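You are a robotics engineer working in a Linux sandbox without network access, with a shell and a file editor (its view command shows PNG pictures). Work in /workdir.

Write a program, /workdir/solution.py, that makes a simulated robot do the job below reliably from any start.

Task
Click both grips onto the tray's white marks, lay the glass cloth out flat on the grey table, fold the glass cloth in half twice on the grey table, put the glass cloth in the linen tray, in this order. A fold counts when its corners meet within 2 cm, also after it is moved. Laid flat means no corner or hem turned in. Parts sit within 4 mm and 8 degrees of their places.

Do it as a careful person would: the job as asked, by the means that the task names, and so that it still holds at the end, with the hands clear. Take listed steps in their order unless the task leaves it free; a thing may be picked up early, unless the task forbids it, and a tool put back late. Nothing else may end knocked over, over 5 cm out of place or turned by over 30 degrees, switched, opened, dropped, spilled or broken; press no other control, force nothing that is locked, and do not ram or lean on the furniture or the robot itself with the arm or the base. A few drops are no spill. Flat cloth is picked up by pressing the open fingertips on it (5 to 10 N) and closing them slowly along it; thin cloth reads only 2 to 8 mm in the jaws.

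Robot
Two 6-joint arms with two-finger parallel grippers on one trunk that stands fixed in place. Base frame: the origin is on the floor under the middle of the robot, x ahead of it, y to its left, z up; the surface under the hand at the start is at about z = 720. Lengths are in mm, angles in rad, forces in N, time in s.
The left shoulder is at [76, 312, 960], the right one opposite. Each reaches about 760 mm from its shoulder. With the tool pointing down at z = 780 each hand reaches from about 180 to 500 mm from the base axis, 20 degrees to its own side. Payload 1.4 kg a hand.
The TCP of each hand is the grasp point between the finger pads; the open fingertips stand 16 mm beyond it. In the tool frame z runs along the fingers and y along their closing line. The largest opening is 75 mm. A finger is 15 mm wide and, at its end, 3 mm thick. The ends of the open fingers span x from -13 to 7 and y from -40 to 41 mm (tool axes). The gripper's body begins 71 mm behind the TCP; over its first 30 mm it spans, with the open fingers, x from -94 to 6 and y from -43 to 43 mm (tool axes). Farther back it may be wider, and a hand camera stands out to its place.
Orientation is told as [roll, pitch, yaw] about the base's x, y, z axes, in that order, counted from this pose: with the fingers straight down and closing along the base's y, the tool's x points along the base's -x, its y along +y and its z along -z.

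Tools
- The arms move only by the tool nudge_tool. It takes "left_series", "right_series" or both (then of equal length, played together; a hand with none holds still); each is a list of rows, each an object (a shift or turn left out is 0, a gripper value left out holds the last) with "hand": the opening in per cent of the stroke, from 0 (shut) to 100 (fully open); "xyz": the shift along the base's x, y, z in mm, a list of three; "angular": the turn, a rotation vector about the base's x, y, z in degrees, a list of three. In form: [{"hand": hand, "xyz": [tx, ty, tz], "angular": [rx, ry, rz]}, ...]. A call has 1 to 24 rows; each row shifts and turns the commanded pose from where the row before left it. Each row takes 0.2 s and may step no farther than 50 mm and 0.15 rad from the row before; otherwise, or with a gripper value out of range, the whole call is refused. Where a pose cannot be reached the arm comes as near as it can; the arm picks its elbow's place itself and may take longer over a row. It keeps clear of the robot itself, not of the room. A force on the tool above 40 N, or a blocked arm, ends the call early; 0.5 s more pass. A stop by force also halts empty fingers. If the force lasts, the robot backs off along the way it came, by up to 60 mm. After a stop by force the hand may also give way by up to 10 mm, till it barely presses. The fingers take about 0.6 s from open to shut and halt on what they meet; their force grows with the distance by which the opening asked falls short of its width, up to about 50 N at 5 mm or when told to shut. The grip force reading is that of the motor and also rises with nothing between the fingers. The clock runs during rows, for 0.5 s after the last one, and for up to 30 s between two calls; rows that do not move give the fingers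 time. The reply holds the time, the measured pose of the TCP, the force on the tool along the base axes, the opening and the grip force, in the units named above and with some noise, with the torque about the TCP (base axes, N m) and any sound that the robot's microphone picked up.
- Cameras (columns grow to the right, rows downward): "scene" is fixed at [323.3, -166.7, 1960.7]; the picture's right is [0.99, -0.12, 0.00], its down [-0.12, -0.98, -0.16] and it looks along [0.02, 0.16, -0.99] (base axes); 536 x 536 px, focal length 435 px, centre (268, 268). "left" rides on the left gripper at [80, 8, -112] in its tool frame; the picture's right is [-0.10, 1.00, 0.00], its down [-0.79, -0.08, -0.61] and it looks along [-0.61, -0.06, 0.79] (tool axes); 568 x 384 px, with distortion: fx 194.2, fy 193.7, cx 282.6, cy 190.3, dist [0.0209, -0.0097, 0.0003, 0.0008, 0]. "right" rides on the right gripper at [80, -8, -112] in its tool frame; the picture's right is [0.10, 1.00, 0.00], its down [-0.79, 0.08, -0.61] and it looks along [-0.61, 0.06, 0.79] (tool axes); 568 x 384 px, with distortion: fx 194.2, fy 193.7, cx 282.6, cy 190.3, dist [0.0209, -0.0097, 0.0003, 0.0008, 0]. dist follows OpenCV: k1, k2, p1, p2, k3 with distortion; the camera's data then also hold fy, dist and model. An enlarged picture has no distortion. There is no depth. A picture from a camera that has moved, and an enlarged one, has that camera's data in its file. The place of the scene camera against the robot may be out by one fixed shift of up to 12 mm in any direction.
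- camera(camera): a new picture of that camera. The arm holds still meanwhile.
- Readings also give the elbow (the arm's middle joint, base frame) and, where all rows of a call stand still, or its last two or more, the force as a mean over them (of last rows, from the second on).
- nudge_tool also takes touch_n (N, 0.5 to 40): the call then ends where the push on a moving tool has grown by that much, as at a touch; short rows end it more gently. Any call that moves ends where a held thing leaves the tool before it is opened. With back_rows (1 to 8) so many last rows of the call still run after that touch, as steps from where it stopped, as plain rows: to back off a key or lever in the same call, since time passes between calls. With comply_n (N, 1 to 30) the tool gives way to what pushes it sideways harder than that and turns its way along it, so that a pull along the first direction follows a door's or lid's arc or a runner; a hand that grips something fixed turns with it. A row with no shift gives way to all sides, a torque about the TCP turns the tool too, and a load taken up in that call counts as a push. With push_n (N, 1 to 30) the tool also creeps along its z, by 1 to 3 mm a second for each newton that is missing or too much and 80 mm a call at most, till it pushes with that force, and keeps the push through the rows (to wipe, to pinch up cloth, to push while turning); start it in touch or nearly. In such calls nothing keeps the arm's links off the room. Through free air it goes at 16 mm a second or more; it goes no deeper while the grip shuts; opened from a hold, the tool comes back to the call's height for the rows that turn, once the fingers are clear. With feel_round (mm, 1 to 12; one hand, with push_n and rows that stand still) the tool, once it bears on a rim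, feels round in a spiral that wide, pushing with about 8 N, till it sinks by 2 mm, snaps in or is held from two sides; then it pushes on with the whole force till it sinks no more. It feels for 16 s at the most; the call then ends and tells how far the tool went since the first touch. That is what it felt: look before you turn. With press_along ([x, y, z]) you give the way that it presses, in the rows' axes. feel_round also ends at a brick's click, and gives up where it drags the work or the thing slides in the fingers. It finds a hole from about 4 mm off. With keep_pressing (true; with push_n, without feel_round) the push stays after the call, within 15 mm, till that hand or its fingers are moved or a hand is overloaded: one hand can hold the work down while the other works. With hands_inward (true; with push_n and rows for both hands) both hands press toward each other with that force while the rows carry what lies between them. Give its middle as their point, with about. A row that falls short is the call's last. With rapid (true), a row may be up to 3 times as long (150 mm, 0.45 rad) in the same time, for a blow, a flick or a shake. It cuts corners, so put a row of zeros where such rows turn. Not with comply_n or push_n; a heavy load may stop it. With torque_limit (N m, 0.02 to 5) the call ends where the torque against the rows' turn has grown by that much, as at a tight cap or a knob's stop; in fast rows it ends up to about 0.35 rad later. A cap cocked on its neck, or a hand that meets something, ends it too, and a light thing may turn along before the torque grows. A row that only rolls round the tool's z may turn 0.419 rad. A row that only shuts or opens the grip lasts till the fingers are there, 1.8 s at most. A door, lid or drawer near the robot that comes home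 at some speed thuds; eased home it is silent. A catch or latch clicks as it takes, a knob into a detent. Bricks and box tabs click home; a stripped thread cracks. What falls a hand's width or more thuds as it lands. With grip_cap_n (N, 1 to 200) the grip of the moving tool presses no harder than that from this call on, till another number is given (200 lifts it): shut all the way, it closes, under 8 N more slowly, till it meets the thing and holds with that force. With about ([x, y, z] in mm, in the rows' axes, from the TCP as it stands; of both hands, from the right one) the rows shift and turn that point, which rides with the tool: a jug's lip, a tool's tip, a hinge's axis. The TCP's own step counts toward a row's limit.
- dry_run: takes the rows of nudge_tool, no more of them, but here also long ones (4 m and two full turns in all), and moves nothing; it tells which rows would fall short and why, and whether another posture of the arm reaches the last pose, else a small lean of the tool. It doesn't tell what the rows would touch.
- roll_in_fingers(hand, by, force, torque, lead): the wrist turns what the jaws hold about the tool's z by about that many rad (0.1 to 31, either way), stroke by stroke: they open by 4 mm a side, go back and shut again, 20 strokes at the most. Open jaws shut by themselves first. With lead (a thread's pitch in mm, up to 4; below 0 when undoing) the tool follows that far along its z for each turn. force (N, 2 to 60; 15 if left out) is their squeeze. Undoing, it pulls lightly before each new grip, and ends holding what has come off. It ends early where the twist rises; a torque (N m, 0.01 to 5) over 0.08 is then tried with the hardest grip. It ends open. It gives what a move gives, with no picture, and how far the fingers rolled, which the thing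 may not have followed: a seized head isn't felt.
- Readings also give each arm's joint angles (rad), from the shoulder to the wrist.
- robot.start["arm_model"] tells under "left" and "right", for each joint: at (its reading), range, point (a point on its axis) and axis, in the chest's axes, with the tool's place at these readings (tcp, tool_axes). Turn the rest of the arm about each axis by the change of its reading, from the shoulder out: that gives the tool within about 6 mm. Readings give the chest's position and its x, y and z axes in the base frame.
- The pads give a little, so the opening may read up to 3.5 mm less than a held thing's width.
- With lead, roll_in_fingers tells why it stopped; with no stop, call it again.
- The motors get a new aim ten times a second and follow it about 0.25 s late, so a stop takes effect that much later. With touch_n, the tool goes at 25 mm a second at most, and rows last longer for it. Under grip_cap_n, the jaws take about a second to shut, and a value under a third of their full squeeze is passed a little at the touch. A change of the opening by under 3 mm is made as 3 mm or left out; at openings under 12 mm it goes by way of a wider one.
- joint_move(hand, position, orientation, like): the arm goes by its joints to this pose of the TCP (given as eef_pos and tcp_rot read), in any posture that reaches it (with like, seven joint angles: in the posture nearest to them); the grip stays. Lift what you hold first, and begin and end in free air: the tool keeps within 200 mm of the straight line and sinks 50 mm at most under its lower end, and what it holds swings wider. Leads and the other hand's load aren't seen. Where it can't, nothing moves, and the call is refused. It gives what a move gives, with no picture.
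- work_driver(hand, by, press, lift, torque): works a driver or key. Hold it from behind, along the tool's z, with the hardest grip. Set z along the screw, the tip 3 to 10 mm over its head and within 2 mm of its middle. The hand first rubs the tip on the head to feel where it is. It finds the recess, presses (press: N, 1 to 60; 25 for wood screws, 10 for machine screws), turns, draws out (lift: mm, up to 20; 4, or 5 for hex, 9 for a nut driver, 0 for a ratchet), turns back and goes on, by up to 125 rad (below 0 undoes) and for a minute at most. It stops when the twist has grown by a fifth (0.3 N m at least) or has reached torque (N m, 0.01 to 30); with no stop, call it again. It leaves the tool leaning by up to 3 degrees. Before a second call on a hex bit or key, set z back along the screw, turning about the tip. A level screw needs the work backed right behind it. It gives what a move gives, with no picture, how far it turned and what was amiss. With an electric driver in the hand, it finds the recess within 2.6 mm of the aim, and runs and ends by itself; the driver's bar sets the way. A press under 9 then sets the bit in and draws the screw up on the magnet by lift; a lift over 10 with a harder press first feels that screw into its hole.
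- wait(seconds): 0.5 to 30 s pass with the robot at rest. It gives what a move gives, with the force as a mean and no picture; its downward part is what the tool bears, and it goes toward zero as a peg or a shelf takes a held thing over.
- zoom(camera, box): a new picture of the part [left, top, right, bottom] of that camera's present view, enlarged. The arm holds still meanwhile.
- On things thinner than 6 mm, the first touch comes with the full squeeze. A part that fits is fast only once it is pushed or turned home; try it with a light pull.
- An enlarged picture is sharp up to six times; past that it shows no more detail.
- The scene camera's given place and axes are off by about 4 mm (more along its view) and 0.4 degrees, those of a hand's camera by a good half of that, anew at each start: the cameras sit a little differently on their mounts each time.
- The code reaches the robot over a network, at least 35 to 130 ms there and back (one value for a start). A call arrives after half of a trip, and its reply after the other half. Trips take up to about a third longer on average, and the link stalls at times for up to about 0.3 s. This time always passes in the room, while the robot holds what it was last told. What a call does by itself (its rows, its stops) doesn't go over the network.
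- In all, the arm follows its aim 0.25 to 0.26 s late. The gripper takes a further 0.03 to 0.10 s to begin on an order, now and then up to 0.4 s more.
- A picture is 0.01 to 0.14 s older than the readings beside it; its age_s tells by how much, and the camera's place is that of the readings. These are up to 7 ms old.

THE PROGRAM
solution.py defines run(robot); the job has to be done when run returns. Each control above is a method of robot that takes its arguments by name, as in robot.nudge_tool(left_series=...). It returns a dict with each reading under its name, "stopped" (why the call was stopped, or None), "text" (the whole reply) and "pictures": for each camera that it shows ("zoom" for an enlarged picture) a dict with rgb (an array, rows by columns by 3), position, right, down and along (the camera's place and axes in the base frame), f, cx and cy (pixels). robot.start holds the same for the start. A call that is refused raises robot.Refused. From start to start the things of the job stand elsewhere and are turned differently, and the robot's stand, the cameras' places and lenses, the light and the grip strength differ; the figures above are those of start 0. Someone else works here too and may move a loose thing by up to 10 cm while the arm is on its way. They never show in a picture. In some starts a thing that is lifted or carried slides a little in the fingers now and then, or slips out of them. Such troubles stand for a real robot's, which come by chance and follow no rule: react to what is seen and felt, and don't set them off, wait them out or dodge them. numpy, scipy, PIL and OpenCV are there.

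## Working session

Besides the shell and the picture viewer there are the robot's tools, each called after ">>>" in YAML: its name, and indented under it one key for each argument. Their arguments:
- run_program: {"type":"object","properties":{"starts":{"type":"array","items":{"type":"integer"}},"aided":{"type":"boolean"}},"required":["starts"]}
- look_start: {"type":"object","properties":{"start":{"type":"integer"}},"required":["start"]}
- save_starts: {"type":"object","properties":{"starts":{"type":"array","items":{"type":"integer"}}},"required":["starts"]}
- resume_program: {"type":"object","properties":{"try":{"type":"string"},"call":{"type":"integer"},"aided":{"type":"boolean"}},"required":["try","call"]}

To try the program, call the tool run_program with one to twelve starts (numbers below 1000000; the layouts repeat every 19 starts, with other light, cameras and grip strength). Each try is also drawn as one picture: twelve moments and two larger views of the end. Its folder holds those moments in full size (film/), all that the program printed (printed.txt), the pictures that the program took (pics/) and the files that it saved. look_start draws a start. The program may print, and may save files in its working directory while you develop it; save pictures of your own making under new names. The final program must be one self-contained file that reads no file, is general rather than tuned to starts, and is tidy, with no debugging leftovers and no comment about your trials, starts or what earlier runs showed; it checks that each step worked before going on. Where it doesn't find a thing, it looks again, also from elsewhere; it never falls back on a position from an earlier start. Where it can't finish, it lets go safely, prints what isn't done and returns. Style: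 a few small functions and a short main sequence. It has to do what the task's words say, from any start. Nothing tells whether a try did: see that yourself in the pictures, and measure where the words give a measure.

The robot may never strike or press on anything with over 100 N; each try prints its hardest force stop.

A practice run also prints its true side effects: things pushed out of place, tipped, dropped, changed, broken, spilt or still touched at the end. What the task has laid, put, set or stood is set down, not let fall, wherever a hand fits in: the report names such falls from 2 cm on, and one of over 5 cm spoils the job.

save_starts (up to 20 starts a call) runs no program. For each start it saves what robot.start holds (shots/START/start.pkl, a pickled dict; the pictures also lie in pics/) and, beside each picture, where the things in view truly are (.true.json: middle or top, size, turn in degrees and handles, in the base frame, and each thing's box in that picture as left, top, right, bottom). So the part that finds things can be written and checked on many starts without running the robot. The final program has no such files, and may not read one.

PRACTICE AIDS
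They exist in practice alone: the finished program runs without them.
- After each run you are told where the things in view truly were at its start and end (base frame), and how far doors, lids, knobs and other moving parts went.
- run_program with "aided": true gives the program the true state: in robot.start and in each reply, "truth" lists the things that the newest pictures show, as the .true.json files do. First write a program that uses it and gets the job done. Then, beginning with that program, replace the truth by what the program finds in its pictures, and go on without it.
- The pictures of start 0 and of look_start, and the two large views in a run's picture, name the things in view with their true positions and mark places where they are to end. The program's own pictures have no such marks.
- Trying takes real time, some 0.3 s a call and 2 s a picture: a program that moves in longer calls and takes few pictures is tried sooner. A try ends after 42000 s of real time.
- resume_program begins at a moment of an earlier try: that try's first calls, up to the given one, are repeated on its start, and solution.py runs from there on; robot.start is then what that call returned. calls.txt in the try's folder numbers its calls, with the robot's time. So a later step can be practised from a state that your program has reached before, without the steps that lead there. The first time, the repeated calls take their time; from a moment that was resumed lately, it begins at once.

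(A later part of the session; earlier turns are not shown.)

View /workdir/m.png

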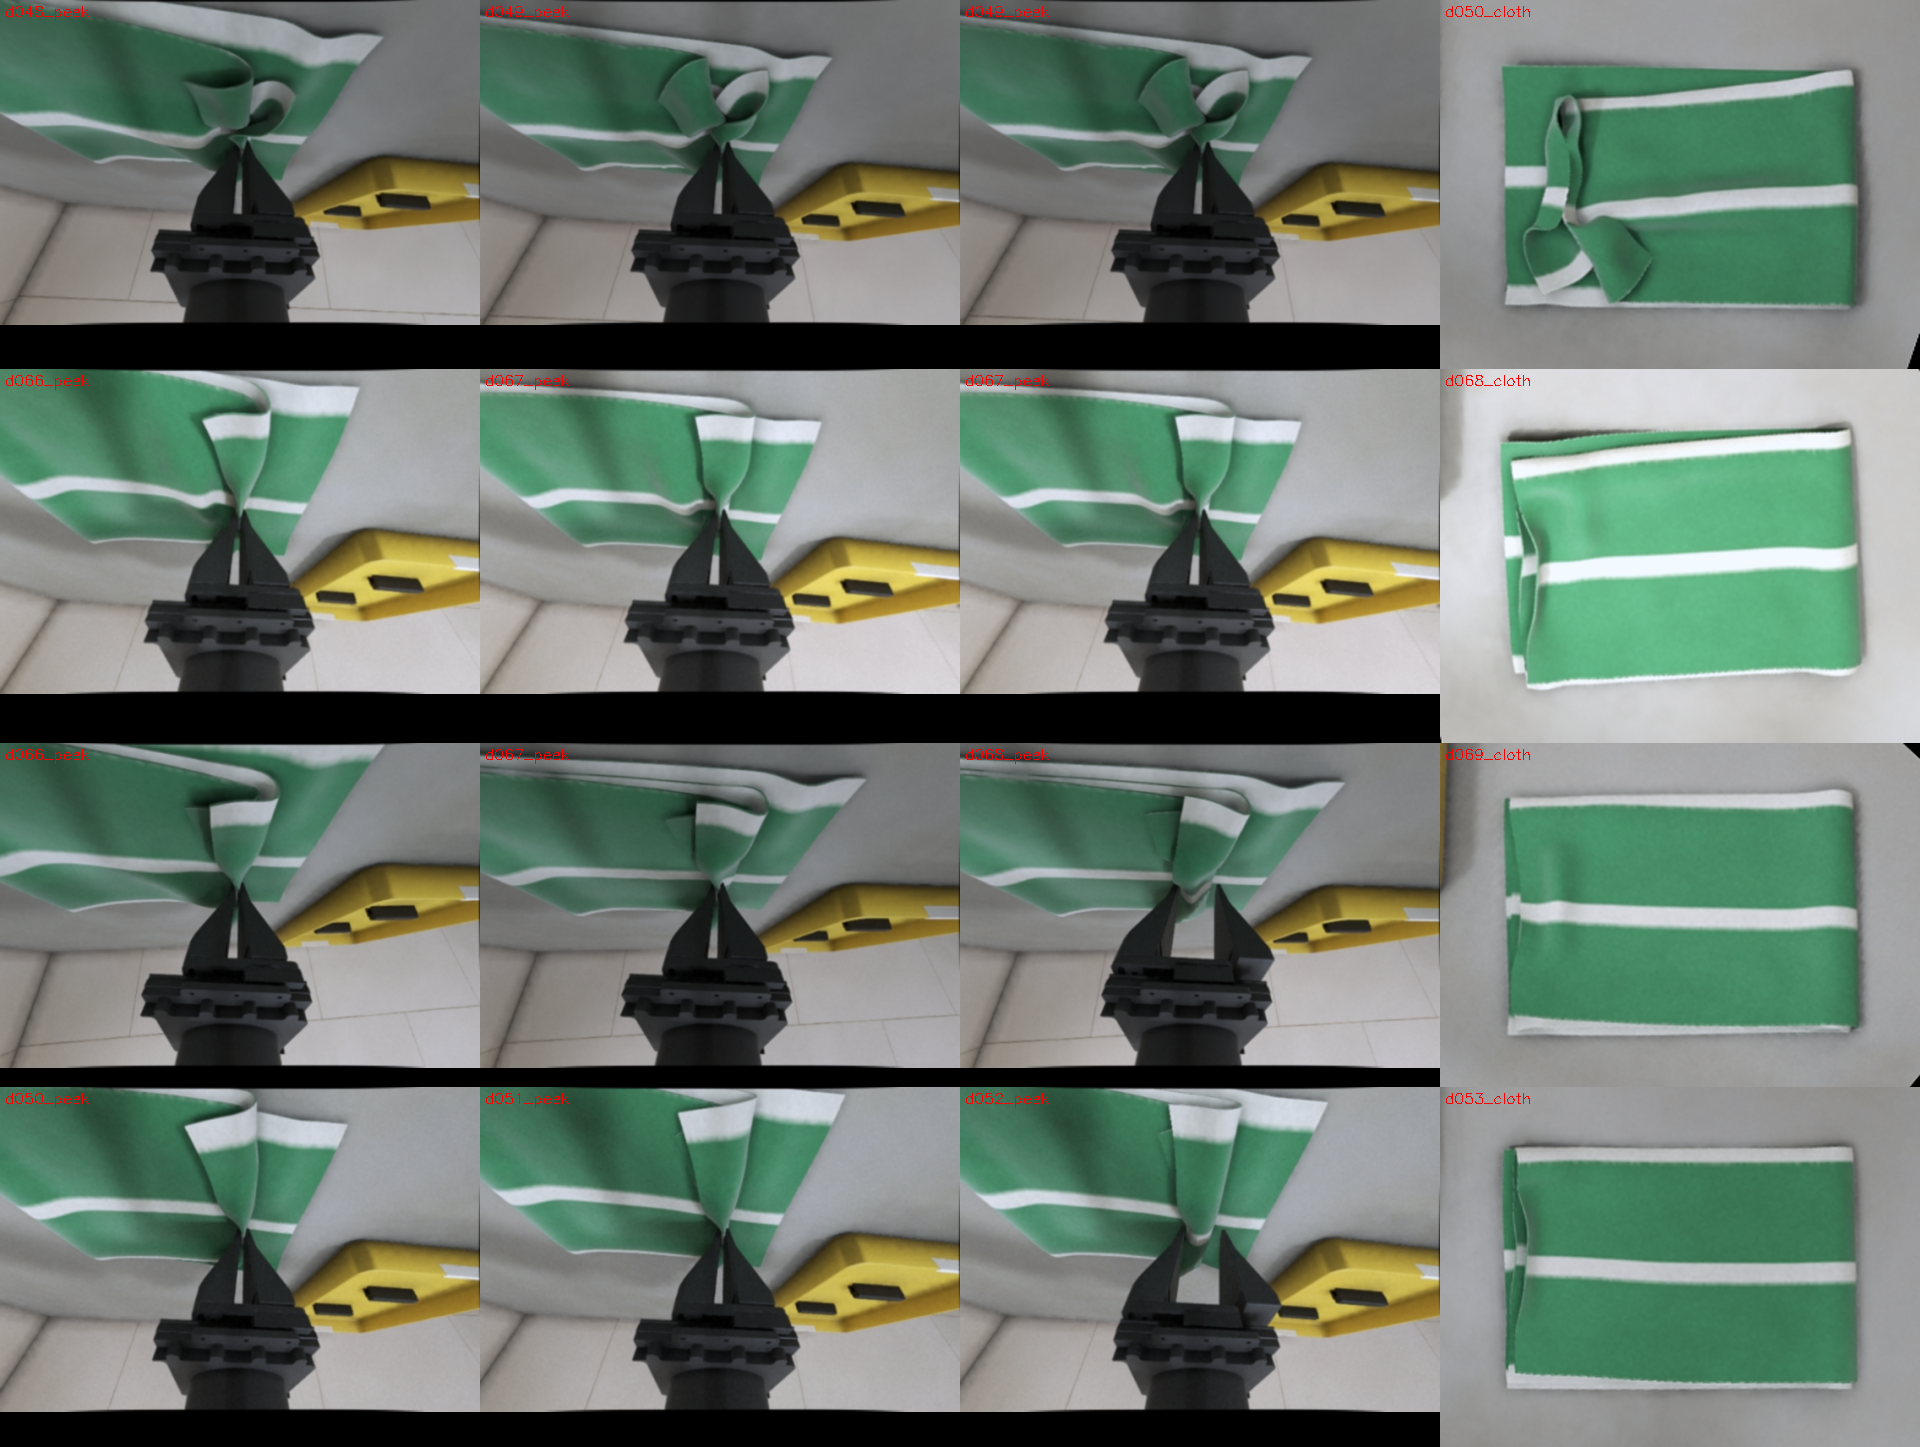

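```bash
cd /workdir && wc -l src/*.py && cat b.sh nog.sh && cat src/0_dev.py src/1_core.py
```

```text
   71 src/0_dev.py
  351 src/1_core.py
  140 src/2_vision.py
  267 src/3_tray.py
  106 src/4_see.py
  539 src/5_cloth.py
   79 src/6_main.py
 1553 total
#!/bin/bash
./mk.sh src/1_core.py src/0_dev.py src/2_vision.py src/3_tray.py src/4_see.py src/5_cloth.py "$@"
#!/bin/bash
# full chain without the grips
sed 's/^        fit_grips(rig)$/        pass/' src/6_main.py > dev/_nog.py && ./b.sh dev/_nog.py

# DEV-BEGIN
import pickle, time, builtins
LOG = open("log.txt", "a", buffering=1) if __name__ != "__main__" else None
def print(*a, **k):
    builtins.print(*a, **k, file=LOG)
def notes(reply):
    extra = [l for l in reply["text"].split("\n") if not l.startswith(("t:", "left_", "right_", "chest", "left joints allow", "right joints allow", "stops so far", "hardest press"))]
    if extra: print("   note:", reply["t"], [e[:150] for e in extra])

COUNT = [0]
def save(name, image):
    COUNT[0] += 1
    cv2.imwrite(f"d{COUNT[0]:03d}_{name}.png", np.clip(image[:, :, ::-1], 0, 255).astype(np.uint8))

def show_fit(rig, hand, view, points, change, after, fitted, seen, before):
    e = rig.error(hand, rig.joints(hand)); sd = np.sqrt(np.diag(after))
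    print(f"   locate#{COUNT[0] + 1}", hand, "chg", change[:3], np.degrees(change[3:]), "err", e[:3], np.degrees(e[3:]), "sd", sd[:3], np.degrees(sd[3:]), "fit", fitted, "/", seen, "chi", round(change @ np.linalg.solve(before, change), 1))
    im = view.image.copy()
    for q in view.pixels(points)[::3]:
        if 0 <= q[0] < im.shape[1] - 1 and 0 <= q[1] < im.shape[0] - 1: im[int(q[1] + 0.5), int(q[0] + 0.5)] = (255, 0, 0)
    save("loc_" + hand, im)

def show(rig, tag, hands=HANDS):
    for h in hands:
        print(f"{tag} t={rig.now['t']} {h}", rig.pose(h).pos, "lag", rig.read(h).pos - rig.aim[h].pos, np.degrees(turn_between(rig.aim[h].rot, rig.read(h).rot)), "F", np.array(rig.now[h + "_contact_force"]), "w", rig.width(h))

def true_things(rig, name):
    return [x for x in (getattr(rig, "truth", None) or []) if x["name"] == name]

def true_corners(rig):
    for t in true_things(rig, "glass cloth"):
        c = np.array(t["own_corners"])
        print("   TRUE cloth", c.astype(int).tolist(), t["lies_open"], t["top_z"], "01,12,23,30,02,13:", np.array([norm(c[i] - c[j]) for i, j in ((0, 1), (1, 2), (2, 3), (3, 0), (0, 2), (1, 3))]), {k: v for k, v in t.items() if k not in ("name", "centre", "corners", "own_corners", "top_z", "lies_open")})
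        return c

def dump(rig):
    print("STATE", rig.now["t"], repr(dict(state=np.r_[rig.calibration.state, rig.mount["left"], rig.mount["right"]].round(5).tolist())))

def true_grips(rig, tag=""):
    trays = [t for t in true_things(rig, "linen tray") if "centre" in t]
    for g in true_things(rig, "tray grip"):
        if trays and (not tag or g["centre"][2] > 740):
            t = trays[0]; d = np.array(g["centre"]) - t["centre"]
            print("   TRUE grip", tag, "in tray", np.array([d @ heading(t["yaw"] + 90), d @ heading(t["yaw"] + 180)]), g["foot_top_z"], "yaw", wrap(g["yaw"] - t["yaw"], 180), "tilt", g["tilt"], "tray", t["centre"][:2], t["yaw"] + 90)
# DEV-END

# DEV-BEGIN
def restore(rig, state):
    rig.calibration.state = np.array(state[:15]); rig.calibration.spread *= 0.15
    if len(state) > 15: rig.mount = {"left": np.array(state[15:18]), "right": np.array(state[18:21])}
S17 = [-3e-05, -0.00263, 0.00853, -0.06736, -0.00308, 0.07092, -0.0169, 0.00509, -0.02083, -0.02843, 0.01307, 0.01047, -3.3957, -8.29311, -0.1647]
# DEV-END
# DEV-BEGIN
BOX = [150, 60, 420, 240]
def peek(rig, hands, tag=""):
    for h in hands:
        save("peek", rig.robot.zoom(camera=h, box=BOX)["pictures"]["zoom"]["rgb"])
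    if not hands: save("peek", rig.look((450, -100), 420).image)
    for h in list(hands) + ["left"]:
        rig.glance(h); c = true_things(rig, "glass cloth")
        if c: break
    c = np.array(c[0]["own_corners"]) if c else np.zeros((4, 3))
    print("   peek", tag, [rig.pose(h).pos.round().astype(int).tolist() for h in hands], "c0", c[0].astype(int), "0-3", (c[0] - c[3]).astype(int), "1-2", (c[1] - c[2]).astype(int), "0-1", (c[0] - c[1]).astype(int), "3-2", (c[3] - c[2]).astype(int))
# DEV-END
# DEV-BEGIN
def var(rig, bit):
    if not hasattr(rig, "bits"):
        rig.bits = int(abs(rig.scene.centre[0]) * 10) % 4; print("   BITS", rig.bits & 1, rig.bits >> 1)
    return rig.bits >> bit & 1
# DEV-END
"""Click two grips onto a tray, spread a glass cloth, fold it twice and lay it in the tray.

All places are in the frame of the scene camera's picture. The hand cameras are matched against what
that picture shows, and a running estimate of the arms' joint errors turns such places into commands.
"""
import copy
from collections import namedtuple
from contextlib import suppress
from itertools import product

import cv2
import numpy as np
from scipy import ndimage
from scipy.spatial import cKDTree
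from scipy.spatial.transform import Rotation

np.set_printoptions(precision=1, suppress=True, linewidth=170)  # DEV
HANDS = ("left", "right")
UP = np.array([0.0, 0.0, 1.0])
TOOL_DOWN = np.diag([-1.0, 1.0, -1.0])
TABLE = 720.0
TIP = 16.5  # from the TCP down to where the fingertips touch
STROKE = 75.0
TRUNK = 238.0  # how far ahead an upright wrist has to stay to clear the robot
JOINT_STIFFNESS = np.array([70.0, 70.0, 70.0, 8.7, 8.7, 8.7])  # N m per rad

Pose = namedtuple("Pose", "pos rot")
norm = np.linalg.norm


class Trouble(Exception):
    """A step did not go as planned."""


# ---------------------------------------------------------------- geometry

def unit(vector):
    return np.asarray(vector, float) / (norm(vector) + 1e-12)


def turn(rotation_vector):
    return cv2.Rodrigues(np.asarray(rotation_vector, float))[0]


def turn_between(start, end):
    return Rotation.from_matrix(end @ start.T).as_rotvec()


def heading(degrees):
    return np.array([np.cos(np.radians(degrees)), np.sin(np.radians(degrees)), 0.0])


def bearing(vector):
    return np.degrees(np.arctan2(vector[1], vector[0]))


def wrap(degrees, period=360.0):
    return (degrees + period / 2) % period - period / 2


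def at(place, z):
    return np.array([place[0], place[1], z], float)


def raised(pose, height):
    return Pose(pose.pos + height * UP, pose.rot)


def facing(degrees, lean=0.0):
    """The tool with its camera behind it and its fingers leaning toward a bearing; it closes across that."""
    return turn(np.radians(degrees) * UP) @ turn([0.0, -np.radians(lean), 0.0]) @ TOOL_DOWN


# ---------------------------------------------------------------- the robot

class Arm:
    """Kinematics of one arm."""

    def __init__(self, model, chest):
        self.real = [i for i, axis in enumerate(model["axis"]) if norm(axis) > 0.5]
        self.home = np.array(model["at"])[self.real]
        self.low, self.high = np.array(model["range"])[self.real].T
        self.points = np.array(model["point"])[self.real] + chest
        self.axes = np.array([unit(model["axis"][i]) for i in self.real])
        self.tool = Pose(np.array(model["tcp"]) + chest, np.array(model["tool_axes"]).T)

    def forward(self, joints):
        """The tool's pose, and its shift and turn per rad of each joint."""
        rot, shift, points, axes = np.eye(3), np.zeros(3), [], []
        for axis, point, angle in zip(self.axes, self.points, joints - self.home):
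            points.append(rot @ point + shift)
            axes.append(rot @ axis)
            step = turn(axis * angle)
            shift, rot = shift + rot @ (point - step @ point), rot @ step
        pose = Pose(rot @ self.tool.pos + shift, rot @ self.tool.rot)
        return pose, np.vstack([np.cross(axes, pose.pos - np.array(points)).T, np.array(axes).T])

    def solve(self, pose, margin=0.0):
        """The joint angles that come nearest to a pose, and whether they reach it."""
        low, high = self.low + margin * np.array([1, 1, 5, 1, 1, 1]), self.high - margin
        scale = np.repeat([1.0, 200.0], 3)
        joints = self.home.copy()
        for _ in range(25):
            now, slopes = self.forward(joints)
            miss, slopes = scale * np.r_[pose.pos - now.pos, turn_between(now.rot, pose.rot)], scale[:, None] * slopes
            if norm(miss) < 0.3:
                return joints, True
            step = np.linalg.solve(slopes.T @ slopes + 30 * np.eye(6), slopes.T @ miss)
            joints = np.clip(joints + step * min(1.0, 0.5 / np.abs(step).max()), low, high)
        return joints, False


class Calibration:
    """A Kalman filter for both arms' joint errors and the scene camera's shift."""

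    FIRST = np.radians([0.7, 0.7, 1.0, 2.5, 2.0, 2.5])
    DRIFT = np.radians([0.25, 0.25, 0.35, 0.9, 0.6, 0.6])

    def __init__(self):
        self.state = np.zeros(15)
        self.spread = np.diag(np.r_[self.FIRST, self.FIRST, 9.0, 9.0, 1.5] ** 2)
        self.posture = {}

    @staticmethod
    def effect(hand, slopes):
        blocks = [slopes * (hand == other) for other in HANDS]
        return np.hstack(blocks + [np.eye(6, 3)])

    def error(self, hand, slopes):
        return self.effect(hand, slopes) @ self.state

    def doubt(self, hand, joints, slopes):
        """The covariance of the error at a new posture."""
        share = min(1.0, 0.1 + norm(joints - self.posture.get(hand, joints)))
        self.posture[hand] = joints
        own = np.arange(6) + 6 * HANDS.index(hand)
        self.spread[own, own] += share * self.DRIFT ** 2
        effect = self.effect(hand, slopes)
        return effect @ self.spread @ effect.T

    def learn(self, hand, slopes, change, before, after):
        gain = self.spread @ self.effect(hand, slopes).T @ np.linalg.inv(before)
        self.state += gain @ change
        self.spread -= gain @ (before - after) @ gain.T


class Rig:
    """The robot with its commanded poses, its latest readings and its calibration."""

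    def __init__(self, robot):
        self.robot, self.now = robot, robot.start
        if "left_eef_pos" not in self.now:  # DEV
            self.now = robot.wait(seconds=0.5)  # DEV
        if "scene" not in robot.start["pictures"]:  # DEV
            robot.start["pictures"]["scene"] = robot.camera(camera="scene")["pictures"]["scene"]  # DEV
        self.scene = View(robot.start["pictures"]["scene"])
        self.arms = {h: Arm(robot.start["arm_model"][h], np.array(self.now["chest position"])) for h in HANDS}
        self.aim = {h: self.read(h) for h in HANDS}
        self.trim = {h: np.zeros(6) for h in HANDS}  # what the joints' sag and friction take from a command just now
        self.jolted = set()  # hands whose command is not known well since a stop
        self.mount = {h: np.zeros(3) for h in HANDS}  # how far each camera sits off its given place, in tool axes
        self.clicks = 0
        self.calibration = Calibration()

    def read(self, hand):
        rot = Rotation.from_euler("xyz", self.now[hand + "_tcp_rot"]).as_matrix() @ TOOL_DOWN
        return Pose(np.array(self.now[hand + "_eef_pos"]), rot)

    def joints(self, hand):
        return np.array(self.now[hand + "_joint angles"])[self.arms[hand].real]

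    def width(self, hand):
        return self.now[hand + "_grip_width"]

    def error(self, hand, joints):
        return self.calibration.error(hand, self.arms[hand].forward(joints)[1])

    def pose(self, hand):
        """Where the tool truly is, as far as is known."""
        read, error = self.read(hand), self.error(hand, self.joints(hand))
        return Pose(read.pos + error[:3], turn(error[3:]) @ read.rot)

    def command(self, hand, pose, load=(0.0, 0.0, 0.0)):
        """The command that brings the tool truly to a pose, also where a load (N) acts on its fingertips."""
        arm = self.arms[hand]
        slopes = arm.forward(arm.solve(pose)[0])[1]
        torques = slopes.T @ np.r_[load, np.cross(-TIP * UP, load)] / 1000
        change = self.trim[hand] - self.calibration.error(hand, slopes) - slopes @ (torques / JOINT_STIFFNESS)
        return Pose(pose.pos + change[:3], turn(change[3:]) @ pose.rot)

    def reaches(self, hand, pose, load=(0.0, 0.0, 0.0)):
        goal = self.command(hand, pose, load)
        overhang = 42 * max(0.0, -goal.rot[0, 0]) + 105 * min(goal.rot[0, 2], 0.55)
        beside = abs((goal.pos + goal.rot @ (94, 0, -112))[1]) > 520  # the camera is past the trunk's end
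        return (beside or goal.pos[0] - overhang > TRUNK) and self.arms[hand].solve(goal, 0.08)[1]

    def play(self, rows, **options):
        """Send rows; a stop, a slip or a row that falls short is trouble."""
        for first in range(0, len(next(iter(rows.values()))), 24):
            self.now = self.robot.nudge_tool(**{h + "_series": r[first:first + 24] for h, r in rows.items()}, **options)
            notes(self.now)  # DEV
            self.clicks += any(line.startswith("heard") and ("snap" in line or "click" in line) for line in self.now["text"].splitlines())
            if self.now["stopped"] or "out of reach" in self.now["text"]:
                self.aim.update({h: self.read(h) for h in rows})
                self.jolted.update(rows)
                raise Trouble(self.now["stopped"] or "a place is out of reach")

    def steer(self, paths, step=30.0, openings=(), **options):
        """Play paths of commanded poses, at most step mm a row, with an opening of the jaws for each pose if given."""
        rows = {h: [] for h in paths}
        for index, goals in enumerate(zip(*paths.values())):
            legs = {h: (goal.pos - self.aim[h].pos, turn_between(self.aim[h].rot, goal.rot)) for h, goal in zip(paths, goals)}
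            count = int(max(max(norm(shift) / step, norm(spin) / min(0.14, 0.006 * step)) for shift, spin in legs.values())) + 1
            jaws = {"hand": 100 * openings[index] / STROKE} if len(openings) else {}
            for hand, (shift, spin) in legs.items():
                rows[hand] += [{"xyz": (shift / count).tolist(), "angular": np.degrees(spin / count).tolist(), **jaws}] * count
            self.aim.update(zip(paths, goals))
        self.play(rows, **options)

    def move(self, paths, step=30.0, load=(0.0, 0.0, 0.0), **options):
        """Move hands together through true poses: one pose or a list of them for each."""
        paths = {h: [path] if isinstance(path, Pose) else path for h, path in paths.items()}
        self.steer({h: [self.command(h, pose, load) for pose in path] for h, path in paths.items()}, step, **options)

    def travel(self, goals):
        """Move hands through free air the way that their joints turn, rising or sinking evenly."""
        paths = {}
        for hand, goal in goals.items():
            arm, start = self.arms[hand], self.pose(hand)
            self.trim[hand] = np.zeros(6)
            if hand in self.jolted:
                self.jolted.remove(hand)
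                self.aim[hand] = self.read(hand)
            first, last = arm.solve(start)[0], arm.solve(goal)[0]
            between = {share: arm.forward(first + share * (last - first))[0] for share in (0.25, 0.5, 0.75)}
            paths[hand] = [Pose(at(pose.pos, start.pos[2] + share * (goal.pos - start.pos)[2]), pose.rot) for share, pose in between.items()] + [goal]
        self.move(paths, step=48)

    def settle(self, goals, within=1.0, tries=4):
        """Go to poses in free air and work off what the soft joints fall short of them."""
        self.move(goals, step=15)
        for _ in range(tries):
            misses = {h: np.r_[goal.pos - self.pose(h).pos, turn_between(self.pose(h).rot, goal.rot)] for h, goal in goals.items()}
            if all(norm(miss[:3]) < within and norm(miss[3:]) < 0.009 * within for miss in misses.values()):
                return
            for hand, miss in misses.items():
                self.trim[hand] += 0.9 * miss
            self.move(goals)

    def press(self, goals, force):
        """Bear down on what the tools rest on at these poses, without skidding."""
        self.move(goals, step=7, load=force * UP)

    def rests_at(self, hand, goal, fingers=2):
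        """Correct the calibration by a tool that rests at a goal's height, and on two fingers at its slope; gives by how much it was off."""
        joints, pose = self.joints(hand), self.pose(hand)
        slopes = self.arms[hand].forward(joints)[1]
        before = self.calibration.doubt(hand, joints, slopes)
        felt = np.array([np.r_[UP, 0, 0, 0], np.r_[0, 0, 0, np.cross(pose.rot[:, 1], UP)]])
        miss = np.array([goal.pos[2] - pose.pos[2], goal.rot[2, 1] - pose.rot[2, 1]])
        gain = before @ felt.T @ np.linalg.inv(felt @ before @ felt.T + np.diag([0.4, 0.002 if fingers == 2 else 1.0]) ** 2)
        self.calibration.learn(hand, slopes, gain @ miss, before, before - gain @ felt @ before)
        return miss

    def unload(self, hands):
        """Take the push off the tools, so that they cannot spring forward."""
        with suppress(Trouble):
            self.steer({h: [raised(self.read(h), 2)] for h in hands}, step=20)

    def jaws(self, hands, *openings, **options):
        self.play({h: [{"hand": 100 * mm / STROKE} for mm in openings] for h in hands}, **options)

    def enlarge(self, camera, view, centre, half):
        """An enlarged picture of a square on the table, of which a view shows the whole."""
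        corners = view.pixels([at(centre, TABLE) + 1.2 * half * heading(angle) for angle in range(0, 360, 30)])
        size = np.array(view.image.shape[1::-1])
        span = int(min(np.ptp(corners, axis=0).max(), size.min()))
        left, top = np.clip(corners.mean(0) - span / 2, 0, size - span).astype(int).tolist()
        reply = self.robot.zoom(camera=camera, box=[left, top, left + span, top + span])
        self.truth = reply.get("truth")  # DEV
        return View(reply["pictures"]["zoom"])

    def look(self, centre, half):
        return self.enlarge("scene", self.scene, centre, half)

    def placed(self, hand, view):
        """A picture of a hand's camera, placed where that camera truly is."""
        read = self.read(hand)
        view = view.moved(read.pos, np.r_[read.rot @ self.mount[hand], 0, 0, 0])
        return view.moved(read.pos, self.error(hand, self.joints(hand)))

    def glance(self, hand):
        reply = self.robot.camera(camera=hand)
        self.truth = reply.get("truth")  # DEV
        return self.placed(hand, View(reply["pictures"][hand]))

    def peer(self, hand, centre, half):
        return self.placed(hand, self.enlarge(hand, self.glance(hand), centre, half))

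    def sight_fingers(self, hand):
        """Learn how a camera sits on its hand from where it shows the tip of the shut fingers."""
        self.jaws([hand], 0)
        view, pose, steps = self.glance(hand), self.pose(hand), np.arange(-12, 12.1, 0.25)
        tip, across = pose.pos + pose.rot @ [5.0, 0.0, 15.3], pose.rot[:, 1]
        down = np.cross(unit(tip - view.centre), across)
        light = view.sample(tip + steps[:, None, None] * down + steps[None, :, None] * across).max(-1)
        dark = biggest(light < np.sqrt(np.percentile(light, 2) * np.median(light)))
        top = np.argmax(dark.sum(1) > 8)
        end = dark[top + 6:top + 18]
        print("   fingers", hand, steps[top], (end * steps).sum() / end.sum(), end.sum() / 48)  # DEV
        if abs(steps[top]) < 7 and 3.5 < end.sum() / 48 < 6.5:
            self.mount[hand] -= (steps[top] * down + (end * steps).sum() / end.sum() * across) @ pose.rot

    def locate(self, hand, outline, colour, blur=1.0):
        """Correct the calibration by matching a hand's picture to a known outline; gives the corrected picture."""
        view, pose, joints = self.glance(hand), self.pose(hand), self.joints(hand)
        places, normals = borders(colour(view.image))
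        clear = clear_of_fingers(view, pose, self.width(hand), places)
        slopes = self.arms[hand].forward(joints)[1]
        before = self.calibration.doubt(hand, joints, slopes)
        points, tangents = outline(view)
        change, after, fitted = align(places[clear], normals[clear], lambda change: drawn(view.moved(pose.pos, change), points, tangents), before, blur)
        show_fit(self, hand, view.moved(pose.pos, change), points, change, after, fitted, clear.sum(), before)  # DEV
        if fitted < 60 or change @ np.linalg.solve(before, change) > 45:
            raise Trouble("the hand camera does not see things where they were")
        self.calibration.learn(hand, slopes, change, before, after)
        return view.moved(pose.pos, change)



PARKED = {"left": Pose(np.array([170.0, 520.0, 960.0]), facing(30)), "right": Pose(np.array([130.0, -80.0, 1010.0]), facing(75, 25))}


def park(rig, hands=HANDS):
    """Take hands up and out of the scene camera's way."""
    poses = {h: rig.pose(h) for h in hands}
    with suppress(Trouble):
        rig.move({h: Pose(at(pose.pos, max(pose.pos[2], 830)), pose.rot) for h, pose in poses.items()}, step=40)
    rig.travel({h: PARKED[h] for h in hands})


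def let_go(rig, hands):
    """Open hands where they are, and park them."""
    opening = max(40, *(rig.width(h) for h in hands))
    for _ in range(4):
        rig.unload(hands)
        with suppress(Trouble):
            rig.jaws(hands, opening)
        if min(rig.width(h) for h in hands) > opening - 5:
            break
    park(rig, hands)
```

```bash
cd /workdir && cat src/2_vision.py
```

```text
# ---------------------------------------------------------------- pictures

class View:
    """A picture, freed of distortion and colour cast, with its camera."""

    def __init__(self, picture):
        self.centre = np.array(picture["position"], float)
        self.axes = np.array([picture["right"], picture["down"], picture["along"]], float).T
        self.focal = np.array([picture["f"], picture.get("fy", picture["f"])])
        self.middle = np.array([picture["cx"], picture["cy"]]) - 0.5
        rgb = picture["rgb"]
        if "dist" in picture:
            lens = np.array([[self.focal[0], 0, self.middle[0]], [0, self.focal[1], self.middle[1]], [0, 0, 1]])
            rgb = cv2.undistort(rgb, lens, np.array(picture["dist"], float))
        image = cv2.GaussianBlur(rgb.astype(np.float32), (0, 0), 0.7)
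        some = image.reshape(-1, 3)[::5]
        grey = some[(np.ptp(some, axis=1) < 0.22 * some.max(1)) & (some.max(1) > 70)]
        cast = np.median(grey / grey.mean(1, keepdims=True), axis=0) if len(grey) > 200 else np.ones(3)
        self.image = (image / cast).astype(np.float32)
        self.scored = {None: self.image}

    def moved(self, pivot, change):
        """The same picture with its camera shifted, and turned about a pivot."""
        view, spin = copy.copy(self), turn(change[3:])
        view.centre, view.axes = pivot + change[:3] + spin @ (self.centre - pivot), spin @ self.axes
        return view

    def pixels(self, points):
        local = (np.asarray(points, float) - self.centre) @ self.axes
        return local[..., :2] / np.maximum(local[..., 2:], 1.0) * self.focal + self.middle

    def sample(self, points, score=None):
        """The picture's colours, or a score of them, at a two-dimensional array of points."""
        where = self.pixels(points).astype(np.float32)
        if score not in self.scored:
            self.scored[score] = score(self.image)
        return cv2.remap(self.scored[score], where[..., 0], where[..., 1], cv2.INTER_LINEAR)


def grid(centre, half, degrees=0.0, step=1.0):
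    """Level points round a centre, out to half[0] along a bearing and half[1] across it."""
    along, across = (np.arange(-reach, reach + step / 2, step) for reach in np.broadcast_to(half, 2))
    return centre + along[:, None, None] * heading(degrees) + across[None, :, None] * heading(degrees + 90)


def greenness(image):
    return (image[..., 1] - image[..., 0]) / (image[..., 1] + image[..., 0] + 20) - 0.09


def lightness(image):
    return image.mean(-1)


def saturation(image):
    return (image[..., 1] - image[..., 2]) / (image[..., 1] + image[..., 2] + 20)


def yellow_hue(image):
    red, green, blue = np.moveaxis(image, -1, 0)
    return np.minimum(saturation(image) - 0.07, (0.4 * (green - blue) - np.abs(red - 1.08 * green)) / (green + 20))


def tray_colour(image):
    colours = image[yellow_hue(image) > 0]
    if len(colours) < 500:
        raise Trouble("the tray is not in sight")
    return np.median(colours[colours[:, 1] > 0.75 * np.percentile(colours[:, 1], 95)], axis=0)


def yellowness(image):
    _, green, blue = tray_colour(image)
    return np.minimum(2 * yellow_hue(image), 0.4 * ((image[..., 1] - image[..., 2]) / (green - blue) - 0.4))


def darkness(image):
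    return np.minimum(0.58 - image[..., 1] / tray_colour(image)[1], 0.32 - saturation(image))


def brownness(image):
    red, green, blue = np.moveaxis(image, -1, 0)
    return np.minimum((red - blue) / (red + blue + 20) - 0.07, np.minimum(red - green - 0.45 * (green - blue), 10) / 100)


def biggest(mask):
    labels, count = ndimage.label(mask)
    return labels == 1 + np.argmax(np.bincount(labels.ravel())[1:]) if count else mask


def cluster(mask, reach):
    """The biggest group of a mask's patches that come within twice a reach of each other."""
    return biggest(ndimage.binary_dilation(mask, iterations=reach)) & mask


def rectangle_round(points):
    """The middle, the sides (long one first) and the bearing of the smallest rectangle round level points."""
    centre, size, angle = cv2.minAreaRect(points[:, :2].astype(np.float32))
    return np.array(centre), np.sort(size)[::-1], wrap(angle + 90 * (size[0] < size[1]), 180)


def borders(score):
    """Where a score changes sign: places as (column, row), and unit normals that point uphill."""
    inside = score > 0
    rows, cols = np.nonzero(inside & ~ndimage.binary_erosion(inside, border_value=1))
    slopes = np.gradient(cv2.GaussianBlur(np.tanh(12 * score), (0, 0), 1.5))
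    normals = np.c_[slopes[1][rows, cols], slopes[0][rows, cols]]
    normals /= norm(normals, axis=1, keepdims=True) + 1e-9
    return np.c_[cols, rows] - 0.45 * normals, normals


def clear_of_fingers(view, pose, width, places):
    """Which places of a hand's picture are neither at its margin nor at the gripper."""
    tip = view.pixels(pose.pos + TIP * pose.rot[:, 2])
    across, below = (places - tip).T
    inside = (places > 5).all(1) & (places < np.array(view.image.shape[1::-1]) - 6).all(1)
    return inside & ((below < -8) | (np.abs(across) > 0.72 * width + 20 + 1.05 * below))


def drawn(view, points, tangents):
    """An anticlockwise outline as a view shows it: places and inward normals."""
    places = view.pixels(points)
    along = view.pixels(points + tangents) - places
    return places, np.c_[along[:, 1], -along[:, 0]] / (norm(along, axis=1, keepdims=True) + 1e-9)


def align(places, normals, draw, prior, blur=1.0):
    """Fit draw(change) -> (places, normals) to seen borders: the change, its covariance, the number that fit."""
    root = np.linalg.cholesky(prior)
    guess = np.zeros(len(root))
    for gate in (40, 28, 20, 14, 10, 7, 5, 4, 3, 2.5, 2, 2):
        model, front = draw(root @ guess)
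        weight = 2.0 * gate + 4
        far, near = cKDTree(np.c_[model, weight * front]).query(np.c_[places, weight * normals])
        miss = ((places - model[near]) * front[near]).sum(1)
        trust = (far < 1.5 * gate + 4) / (1 + (2.5 * miss / gate) ** 2) ** 2 / (blur * (1.0 + gate)) ** 2
        slopes = np.array([((draw(root @ guess + 0.01 * way)[0] - model)[near] * front[near]).sum(1) * 100 for way in root.T])
        certainty = (slopes * trust) @ slopes.T + np.eye(len(root))
        guess += np.linalg.solve(certainty, (slopes * trust) @ miss - guess)
    return root @ guess, root @ np.linalg.solve(certainty, root.T), int(((np.abs(miss) < 1.5) & (far < 7)).sum())
```

```bash
cd /workdir && cat src/3_tray.py
```

```text
# ---------------------------------------------------------------- the tray and its grips

FLOOR, RIM, WALL = TABLE + 5, TABLE + 40, 4.0
GRIP_LENGTH, GRIP_WIDTH, GRIP_HEIGHT = 80.0, 14.0, 22.0
SLOT = 12.0  # how far a grip goes down over the rim
GRASP = 20.0  # from a held grip's foot up to the TCP
CARRY = RIM + GRASP + 9
NEAR, FAR = -1, 1


class Tray(namedtuple("Tray", "centre yaw bare")):
    """The tray's place, and the sides whose white marks are in view."""

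    HALF = np.array([165.0, 125.0])

    def point(self, along, across, z):
        return at(self.centre, z) + along * heading(self.yaw) + across * heading(self.yaw + 90)

    def local(self, places):
        return (places - at(self.centre, 0)) @ np.c_[heading(self.yaw), heading(self.yaw + 90)]

    def mark(self, side):
        return self.point(side * (self.HALF[0] - WALL / 2), 0, RIM)

    def right_edge(self):
        return min(self.point(end * self.HALF[0], -self.HALF[1], 0)[1] for end in (NEAR, FAR))

    def level_under(self, place):
        """The height at which a grip's foot stands there."""
        beyond = (np.abs(self.local(place)) - self.HALF).max()
        return FLOOR if beyond < -8 else TABLE if beyond > 6 else RIM - SLOT + 2

    def outline(self, view):
        """The yellow silhouette: the rim where a wall is seen from within, else the wall's shaded foot, and the marks' ends."""
        radius, points, tangents = 20.0, [], []
        for quarter, signs in enumerate(((1, 1), (-1, 1), (-1, -1), (1, -1))):
            hub, start = self.point(*(self.HALF - radius) * signs, 0), self.yaw + 90 * quarter
            steps = [(angle, 0.0) for angle in range(0, 90, 6)] + [(90, run) for run in np.arange(0, 2 * (self.HALF[quarter % 2] - radius), 2.0)]
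            points += [hub + radius * heading(start + angle) + run * heading(start + 180) for angle, run in steps]
            tangents += [heading(start + angle + 90) for angle, _ in steps]
        points, tangents = np.array(points), np.array(tangents)
        points[:, 2] = np.where(np.cross(tangents, view.centre - points)[:, 2] > 0, RIM - 1, TABLE + 9)
        yellow = np.abs(self.local(points)[:, 1]) > GRIP_LENGTH / 2 + 6
        pieces = [(points[yellow], tangents[yellow])]
        for side in self.bare:
            for end in (-1, 1):
                over = np.array([self.point(side * (self.HALF[0] - min(run, WALL)), end * GRIP_LENGTH / 2, RIM - max(run - WALL, 0)) for run in range(14)])
                pieces.append((over[:-1], -side * end * np.diff(over, axis=0)))
        return [np.vstack(part) for part in zip(*pieces)]


def find_tray(rig, bare=()):
    points = grid(at((450, 250), RIM), 400, step=4)
    yellow = ndimage.binary_opening(rig.look(points[100, 100], 400).sample(points, yellowness) > 0)
    centre, size, line = rectangle_round(points[cluster(yellow, 8)])
    if np.abs(size - 2 * Tray.HALF).max() > 40:
        raise Trouble("the tray is not in sight")
    rough = np.r_[centre, line]
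    view = rig.look(centre, 210)

    def tray(change):
        return Tray(rough[:2] + change[:2], rough[2] + change[2], tuple(bare))

    change = align(*borders(yellowness(view.image)), lambda c: drawn(view, *tray(c).outline(view)), np.diag([15.0, 15.0, 5.0]) ** 2)[0]
    print("   tray", tray(change).centre, round(tray(change).yaw, 2), [(t["centre"], t["yaw"] + 90) for t in true_things(rig, "linen tray") if "centre" in t])  # DEV
    return tray(change)


def find_grips(view, centre, half):
    """The middles and bearings of dark bars of a grip's size."""
    points = grid(centre, half, step=0.5)
    dark, found = view.sample(points, darkness), []
    for least in (0.14, 0.07, 0.0, -0.07):  # the strictest first, since it leaves out a bar's shadow
        labels, _ = ndimage.label(cv2.morphologyEx((dark > least).astype(np.uint8), cv2.MORPH_OPEN, np.ones((9, 9))))
        for label in np.nonzero(np.bincount(labels.ravel())[1:] > 2500)[0] + 1:
            blob = points[labels == label]
            spreads, axes = np.linalg.eigh(np.cov(blob[:, :2].T))
            width, length = np.sqrt(12 * np.abs(spreads))
            bar = 11.5 < width < 30 and 70 < length < 95 and len(blob) / 4 > 0.96 * width * length and np.percentile(dark[labels == label], 85) > 0.1
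            if bar and all(norm(blob.mean(0) - other) > 10 for other, _ in found):
                print("      grip", blob.mean(0), round(width, 1), round(length, 1), round(bearing(axes[:, 1]), 1), least, round(len(blob) / 4 / width / length, 2))  # DEV
                found.append((blob.mean(0), bearing(axes[:, 1])))
    return found


def astride(rig, place, line):
    """The left tool upright at a place, set to close across a line."""
    poses = [Pose(place, facing(wrap(line + 90, 180) - 90 + half)) for half in (0, 180)]
    poses = [pose for pose in poses if rig.reaches("left", pose) and rig.reaches("left", raised(pose, 30))]
    if not poses:
        raise Trouble("a place on the tray is out of reach")
    return min(poses, key=lambda pose: abs(rig.arms["left"].solve(pose)[0][5]) + 0.2 * norm(turn_between(pose.rot, rig.pose("left").rot)))


def holds(rig, width):
    return abs(rig.width("left") - width + 1) < 2.5


def grasp(rig, goal, width):
    """Come down astride a thing of that width and shut the fingers on it."""
    rig.jaws(["left"], width + 28)
    rig.settle({"left": raised(goal, 26)}, within=2)
    rig.settle({"left": goal}, within=2, tries=1)
    rig.jaws(["left"], 0)
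    if not holds(rig, width):
        raise Trouble("the fingers did not get hold")


def pick_grip(rig, tray, centre, line):
    """Take a grip by its middle and lift it just over the rim's height."""
    foot = tray.level_under(centre)
    goal = astride(rig, at(centre, foot + GRASP), line)
    rig.jaws(["left"], 60)
    for height in (100, 55):
        rig.travel({"left": raised(goal, height)})
        view = rig.locate("left", tray.outline, yellowness)
    seen = [grip for grip in find_grips(view, at(centre, foot + GRIP_HEIGHT / 2), 70) if norm((grip[0] - centre)[:2]) < 20]
    if not seen:
        raise Trouble("the grip is no longer there")
    centre, line = seen[0]
    goal = Pose(at(centre, foot + GRASP), turn(np.radians(wrap(line - bearing(goal.rot[:, 0]), 180)) * UP) @ goal.rot)
    grasp(rig, goal, GRIP_WIDTH)
    rig.move({"left": Pose(at(centre, CARRY), goal.rot)}, step=20)


def held_middle(view, pose):
    """How far the middle of the held grip lies from the TCP, judged by its sides and its end under the camera."""
    line = bearing(-pose.rot[:, 0])
    top = grid(pose.pos - 27 * heading(line) + (GRIP_HEIGHT - GRASP - 1) * UP, (6, 16), line, 0.25)
    dark = biggest(view.sample(top, darkness) > 0)
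    if abs(dark.mean() * 32 - GRIP_WIDTH) > 4:
        raise Trouble("the grip does not lie straight in the fingers")
    across = (top[dark].mean(0) - pose.pos) @ heading(line + 90)
    foot = grid(pose.pos - 40 * heading(line) + across * heading(line + 90) - GRASP * UP, (25, 16), line, 0.25)
    ends = np.where(biggest(view.sample(foot, darkness) > 0), (foot - pose.pos) @ heading(line), 0.0).min(0)
    along = np.sort(ends)[12] + GRIP_LENGTH / 2
    print("      held", round(along, 1), round(across, 1), "width", round(dark.mean() * 32, 1))  # DEV
    return along * heading(line) + across * heading(line + 90)


def mark_middle(view, tray, side, line):
    """The middle of a white mark, judged by its end under the camera."""
    colours = view.sample(grid(tray.mark(side) - GRIP_LENGTH / 2 * heading(line) - UP, (15, 0.5), line, 0.25)).mean(1)
    whiteness = colours[:, 2] / (colours[:, 1] + 1)
    bare, white = np.median(whiteness[:12]), np.median(whiteness[-12:])
    print("      mark", round(15 - 30 * np.mean(whiteness > (bare + white) / 2), 1), round(bare, 2), round(white, 2))  # DEV
    if white - bare < 0.15:
        raise Trouble("the white mark is not in sight")
    return tray.mark(side) + (15 - 30 * np.mean(whiteness > (bare + white) / 2)) * heading(line)


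def line_up(rig, tray, side):
    """Bring the held grip over a mark; gives the pose in which it would sit home."""
    over = astride(rig, at(tray.mark(side), CARRY), tray.yaw + 90)
    rig.travel({"left": Pose(over.pos - 45 * side * heading(tray.yaw), over.rot)})
    view, along = rig.locate("left", tray.outline, yellowness), -over.rot[:, 0]
    seat = mark_middle(view, tray, side, bearing(along)) - held_middle(view, rig.pose("left")) + (GRASP - SLOT) * UP
    rig.settle({"left": Pose(seat + (SLOT + 7) * UP, over.rot)}, within=2.5)
    before = rig.pose("left").pos
    rig.locate("left", tray._replace(bare=[other for other in tray.bare if other != side]).outline, yellowness)
    return Pose(seat + along * (along @ (rig.pose("left").pos - before)), over.rot)


def slot_on(rig, seat):
    """Lower the held grip over the rim; where it lands on the rim's top, try a little to each side."""
    for offset in (0, 1.4, -1.4, 2.8, -2.8):
        goal = Pose(seat.pos + offset * seat.rot[:, 1], seat.rot)
        rig.settle({"left": raised(goal, SLOT + 4)}, within=0.8)
        rig.glance("left"); true_grips(rig, "over")  # DEV
        for force in (2, 9):
            rig.press({"left": raised(goal, 5)}, force)
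            print(f"      in {offset} {force}", rig.pose('left').pos - goal.pos)  # DEV
            if rig.pose("left").pos[2] < seat.pos[2] + 0.6 * SLOT:
                return goal
    raise Trouble("the grip would not go over the rim")


def press_home(rig, seat, clicks):
    """Press till the grip snaps, which it does only right on its mark."""
    for offset in (0, 2.5, -2.5, 5, -5):
        goal = Pose(seat.pos + offset * seat.rot[:, 0], seat.rot)
        if rig.clicks == clicks:
            rig.settle({"left": raised(goal, 5)}, within=1.2, tries=3)
        with suppress(Trouble):
            for force in (9, 16, 22, 27):
                if rig.clicks == clicks:
                    rig.press({"left": goal}, force)
                    print(f"      press {offset} {force}", rig.pose('left').pos - goal.pos, rig.now["left_contact_force"][2])  # DEV


def fit_grip(rig, tray, side):
    """Take the nearest loose grip and click it on; one that will not go on is stood back in the tray."""
    grips = find_grips(rig.look(tray.centre, 270), at(tray.centre, FLOOR + GRIP_HEIGHT / 2), 260)
    loose = [grip for grip in grips if all(norm(grip[0] - tray.mark(done)) > 45 for done in (NEAR, FAR) if done not in tray.bare)]
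    if not loose:
        raise Trouble("no loose grip is in sight")
    pick_grip(rig, tray, *min(loose, key=lambda grip: (tray.level_under(grip[0]) == TABLE, norm(grip[0] - tray.mark(side)))))
    clicks, why = rig.clicks, "the grip did not snap on"
    try:
        press_home(rig, slot_on(rig, line_up(rig, tray, side)), clicks)
    except Trouble as trouble:
        why = str(trouble)
    if rig.clicks == clicks:
        if holds(rig, GRIP_WIDTH):
            places = at(rig.pose("left").pos, CARRY), tray.point(0, 0, CARRY), tray.point(0, 0, FLOOR + GRASP)
            rig.move({"left": [Pose(place, rig.pose("left").rot) for place in places]}, step=15)
        raise Trouble(why)


def slide_tray(rig, tray, target):
    """Slide the tray by its left wall till it stands like another one."""
    for lean in (10, 15, 20, 5, 25, 0, 30):
        start, goal = (Pose(each.point(-80, Tray.HALF[1] - WALL / 2, RIM + 4), facing(each.yaw, lean)) for each in (tray, target))
        if all(rig.reaches("left", raised(pose, height)) for pose in (start, goal) for height in (0, 60)):
            break
    else:
        raise Trouble("the tray is out of reach")
    rig.jaws(["left"], 34)
    rig.travel({"left": raised(start, 60)})
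    rig.locate("left", tray.outline, yellowness)
    grasp(rig, start, WALL)
    rig.settle({"left": goal}, within=4, tries=2)


def bring_tray(rig, target):
    """Slide the tray till the camera shows it at a place."""
    for _ in range(5):
        try:
            tray = find_tray(rig)
            if norm(tray.centre - target.centre) < 12 and abs(tray.yaw - target.yaw) < 4:
                return tray
            slide_tray(rig, tray, target)
        except Trouble as trouble:
            print(f"Looking again: {trouble}.")
        let_go(rig, ["left"])
    raise Trouble("the tray would not slide")


def shift_needed(rig, tray, side, margin):
    """How far ahead the tray has to go for a mark to be within reach by a margin."""
    for shift in range(0, 200, 5):
        with suppress(Trouble):
            astride(rig, at(tray.mark(side), CARRY) + side * (margin - shift) * heading(0), tray.yaw + 90)
            return -side * shift
    raise Trouble("the tray is out of reach")


def fit_grips(rig):
    """Click on the near grip and then the far one, sliding the tray so that each mark is within reach."""
    bare = [NEAR, FAR]
    for _ in range(14):
        try:
            tray = find_tray(rig, bare)
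            true_grips(rig)  # DEV
            if not bare:
                return
            if shift_needed(rig, tray, bare[0], 12):
                slide_tray(rig, tray, tray._replace(centre=tray.centre + (shift_needed(rig, tray, bare[0], 25), 0)))
            else:
                fit_grip(rig, tray, bare[0])
                bare.pop(0)
        except Trouble as trouble:
            print(f"Looking again: {trouble}.")
        let_go(rig, ["left"])
    raise Trouble("the grips would not go on")
```

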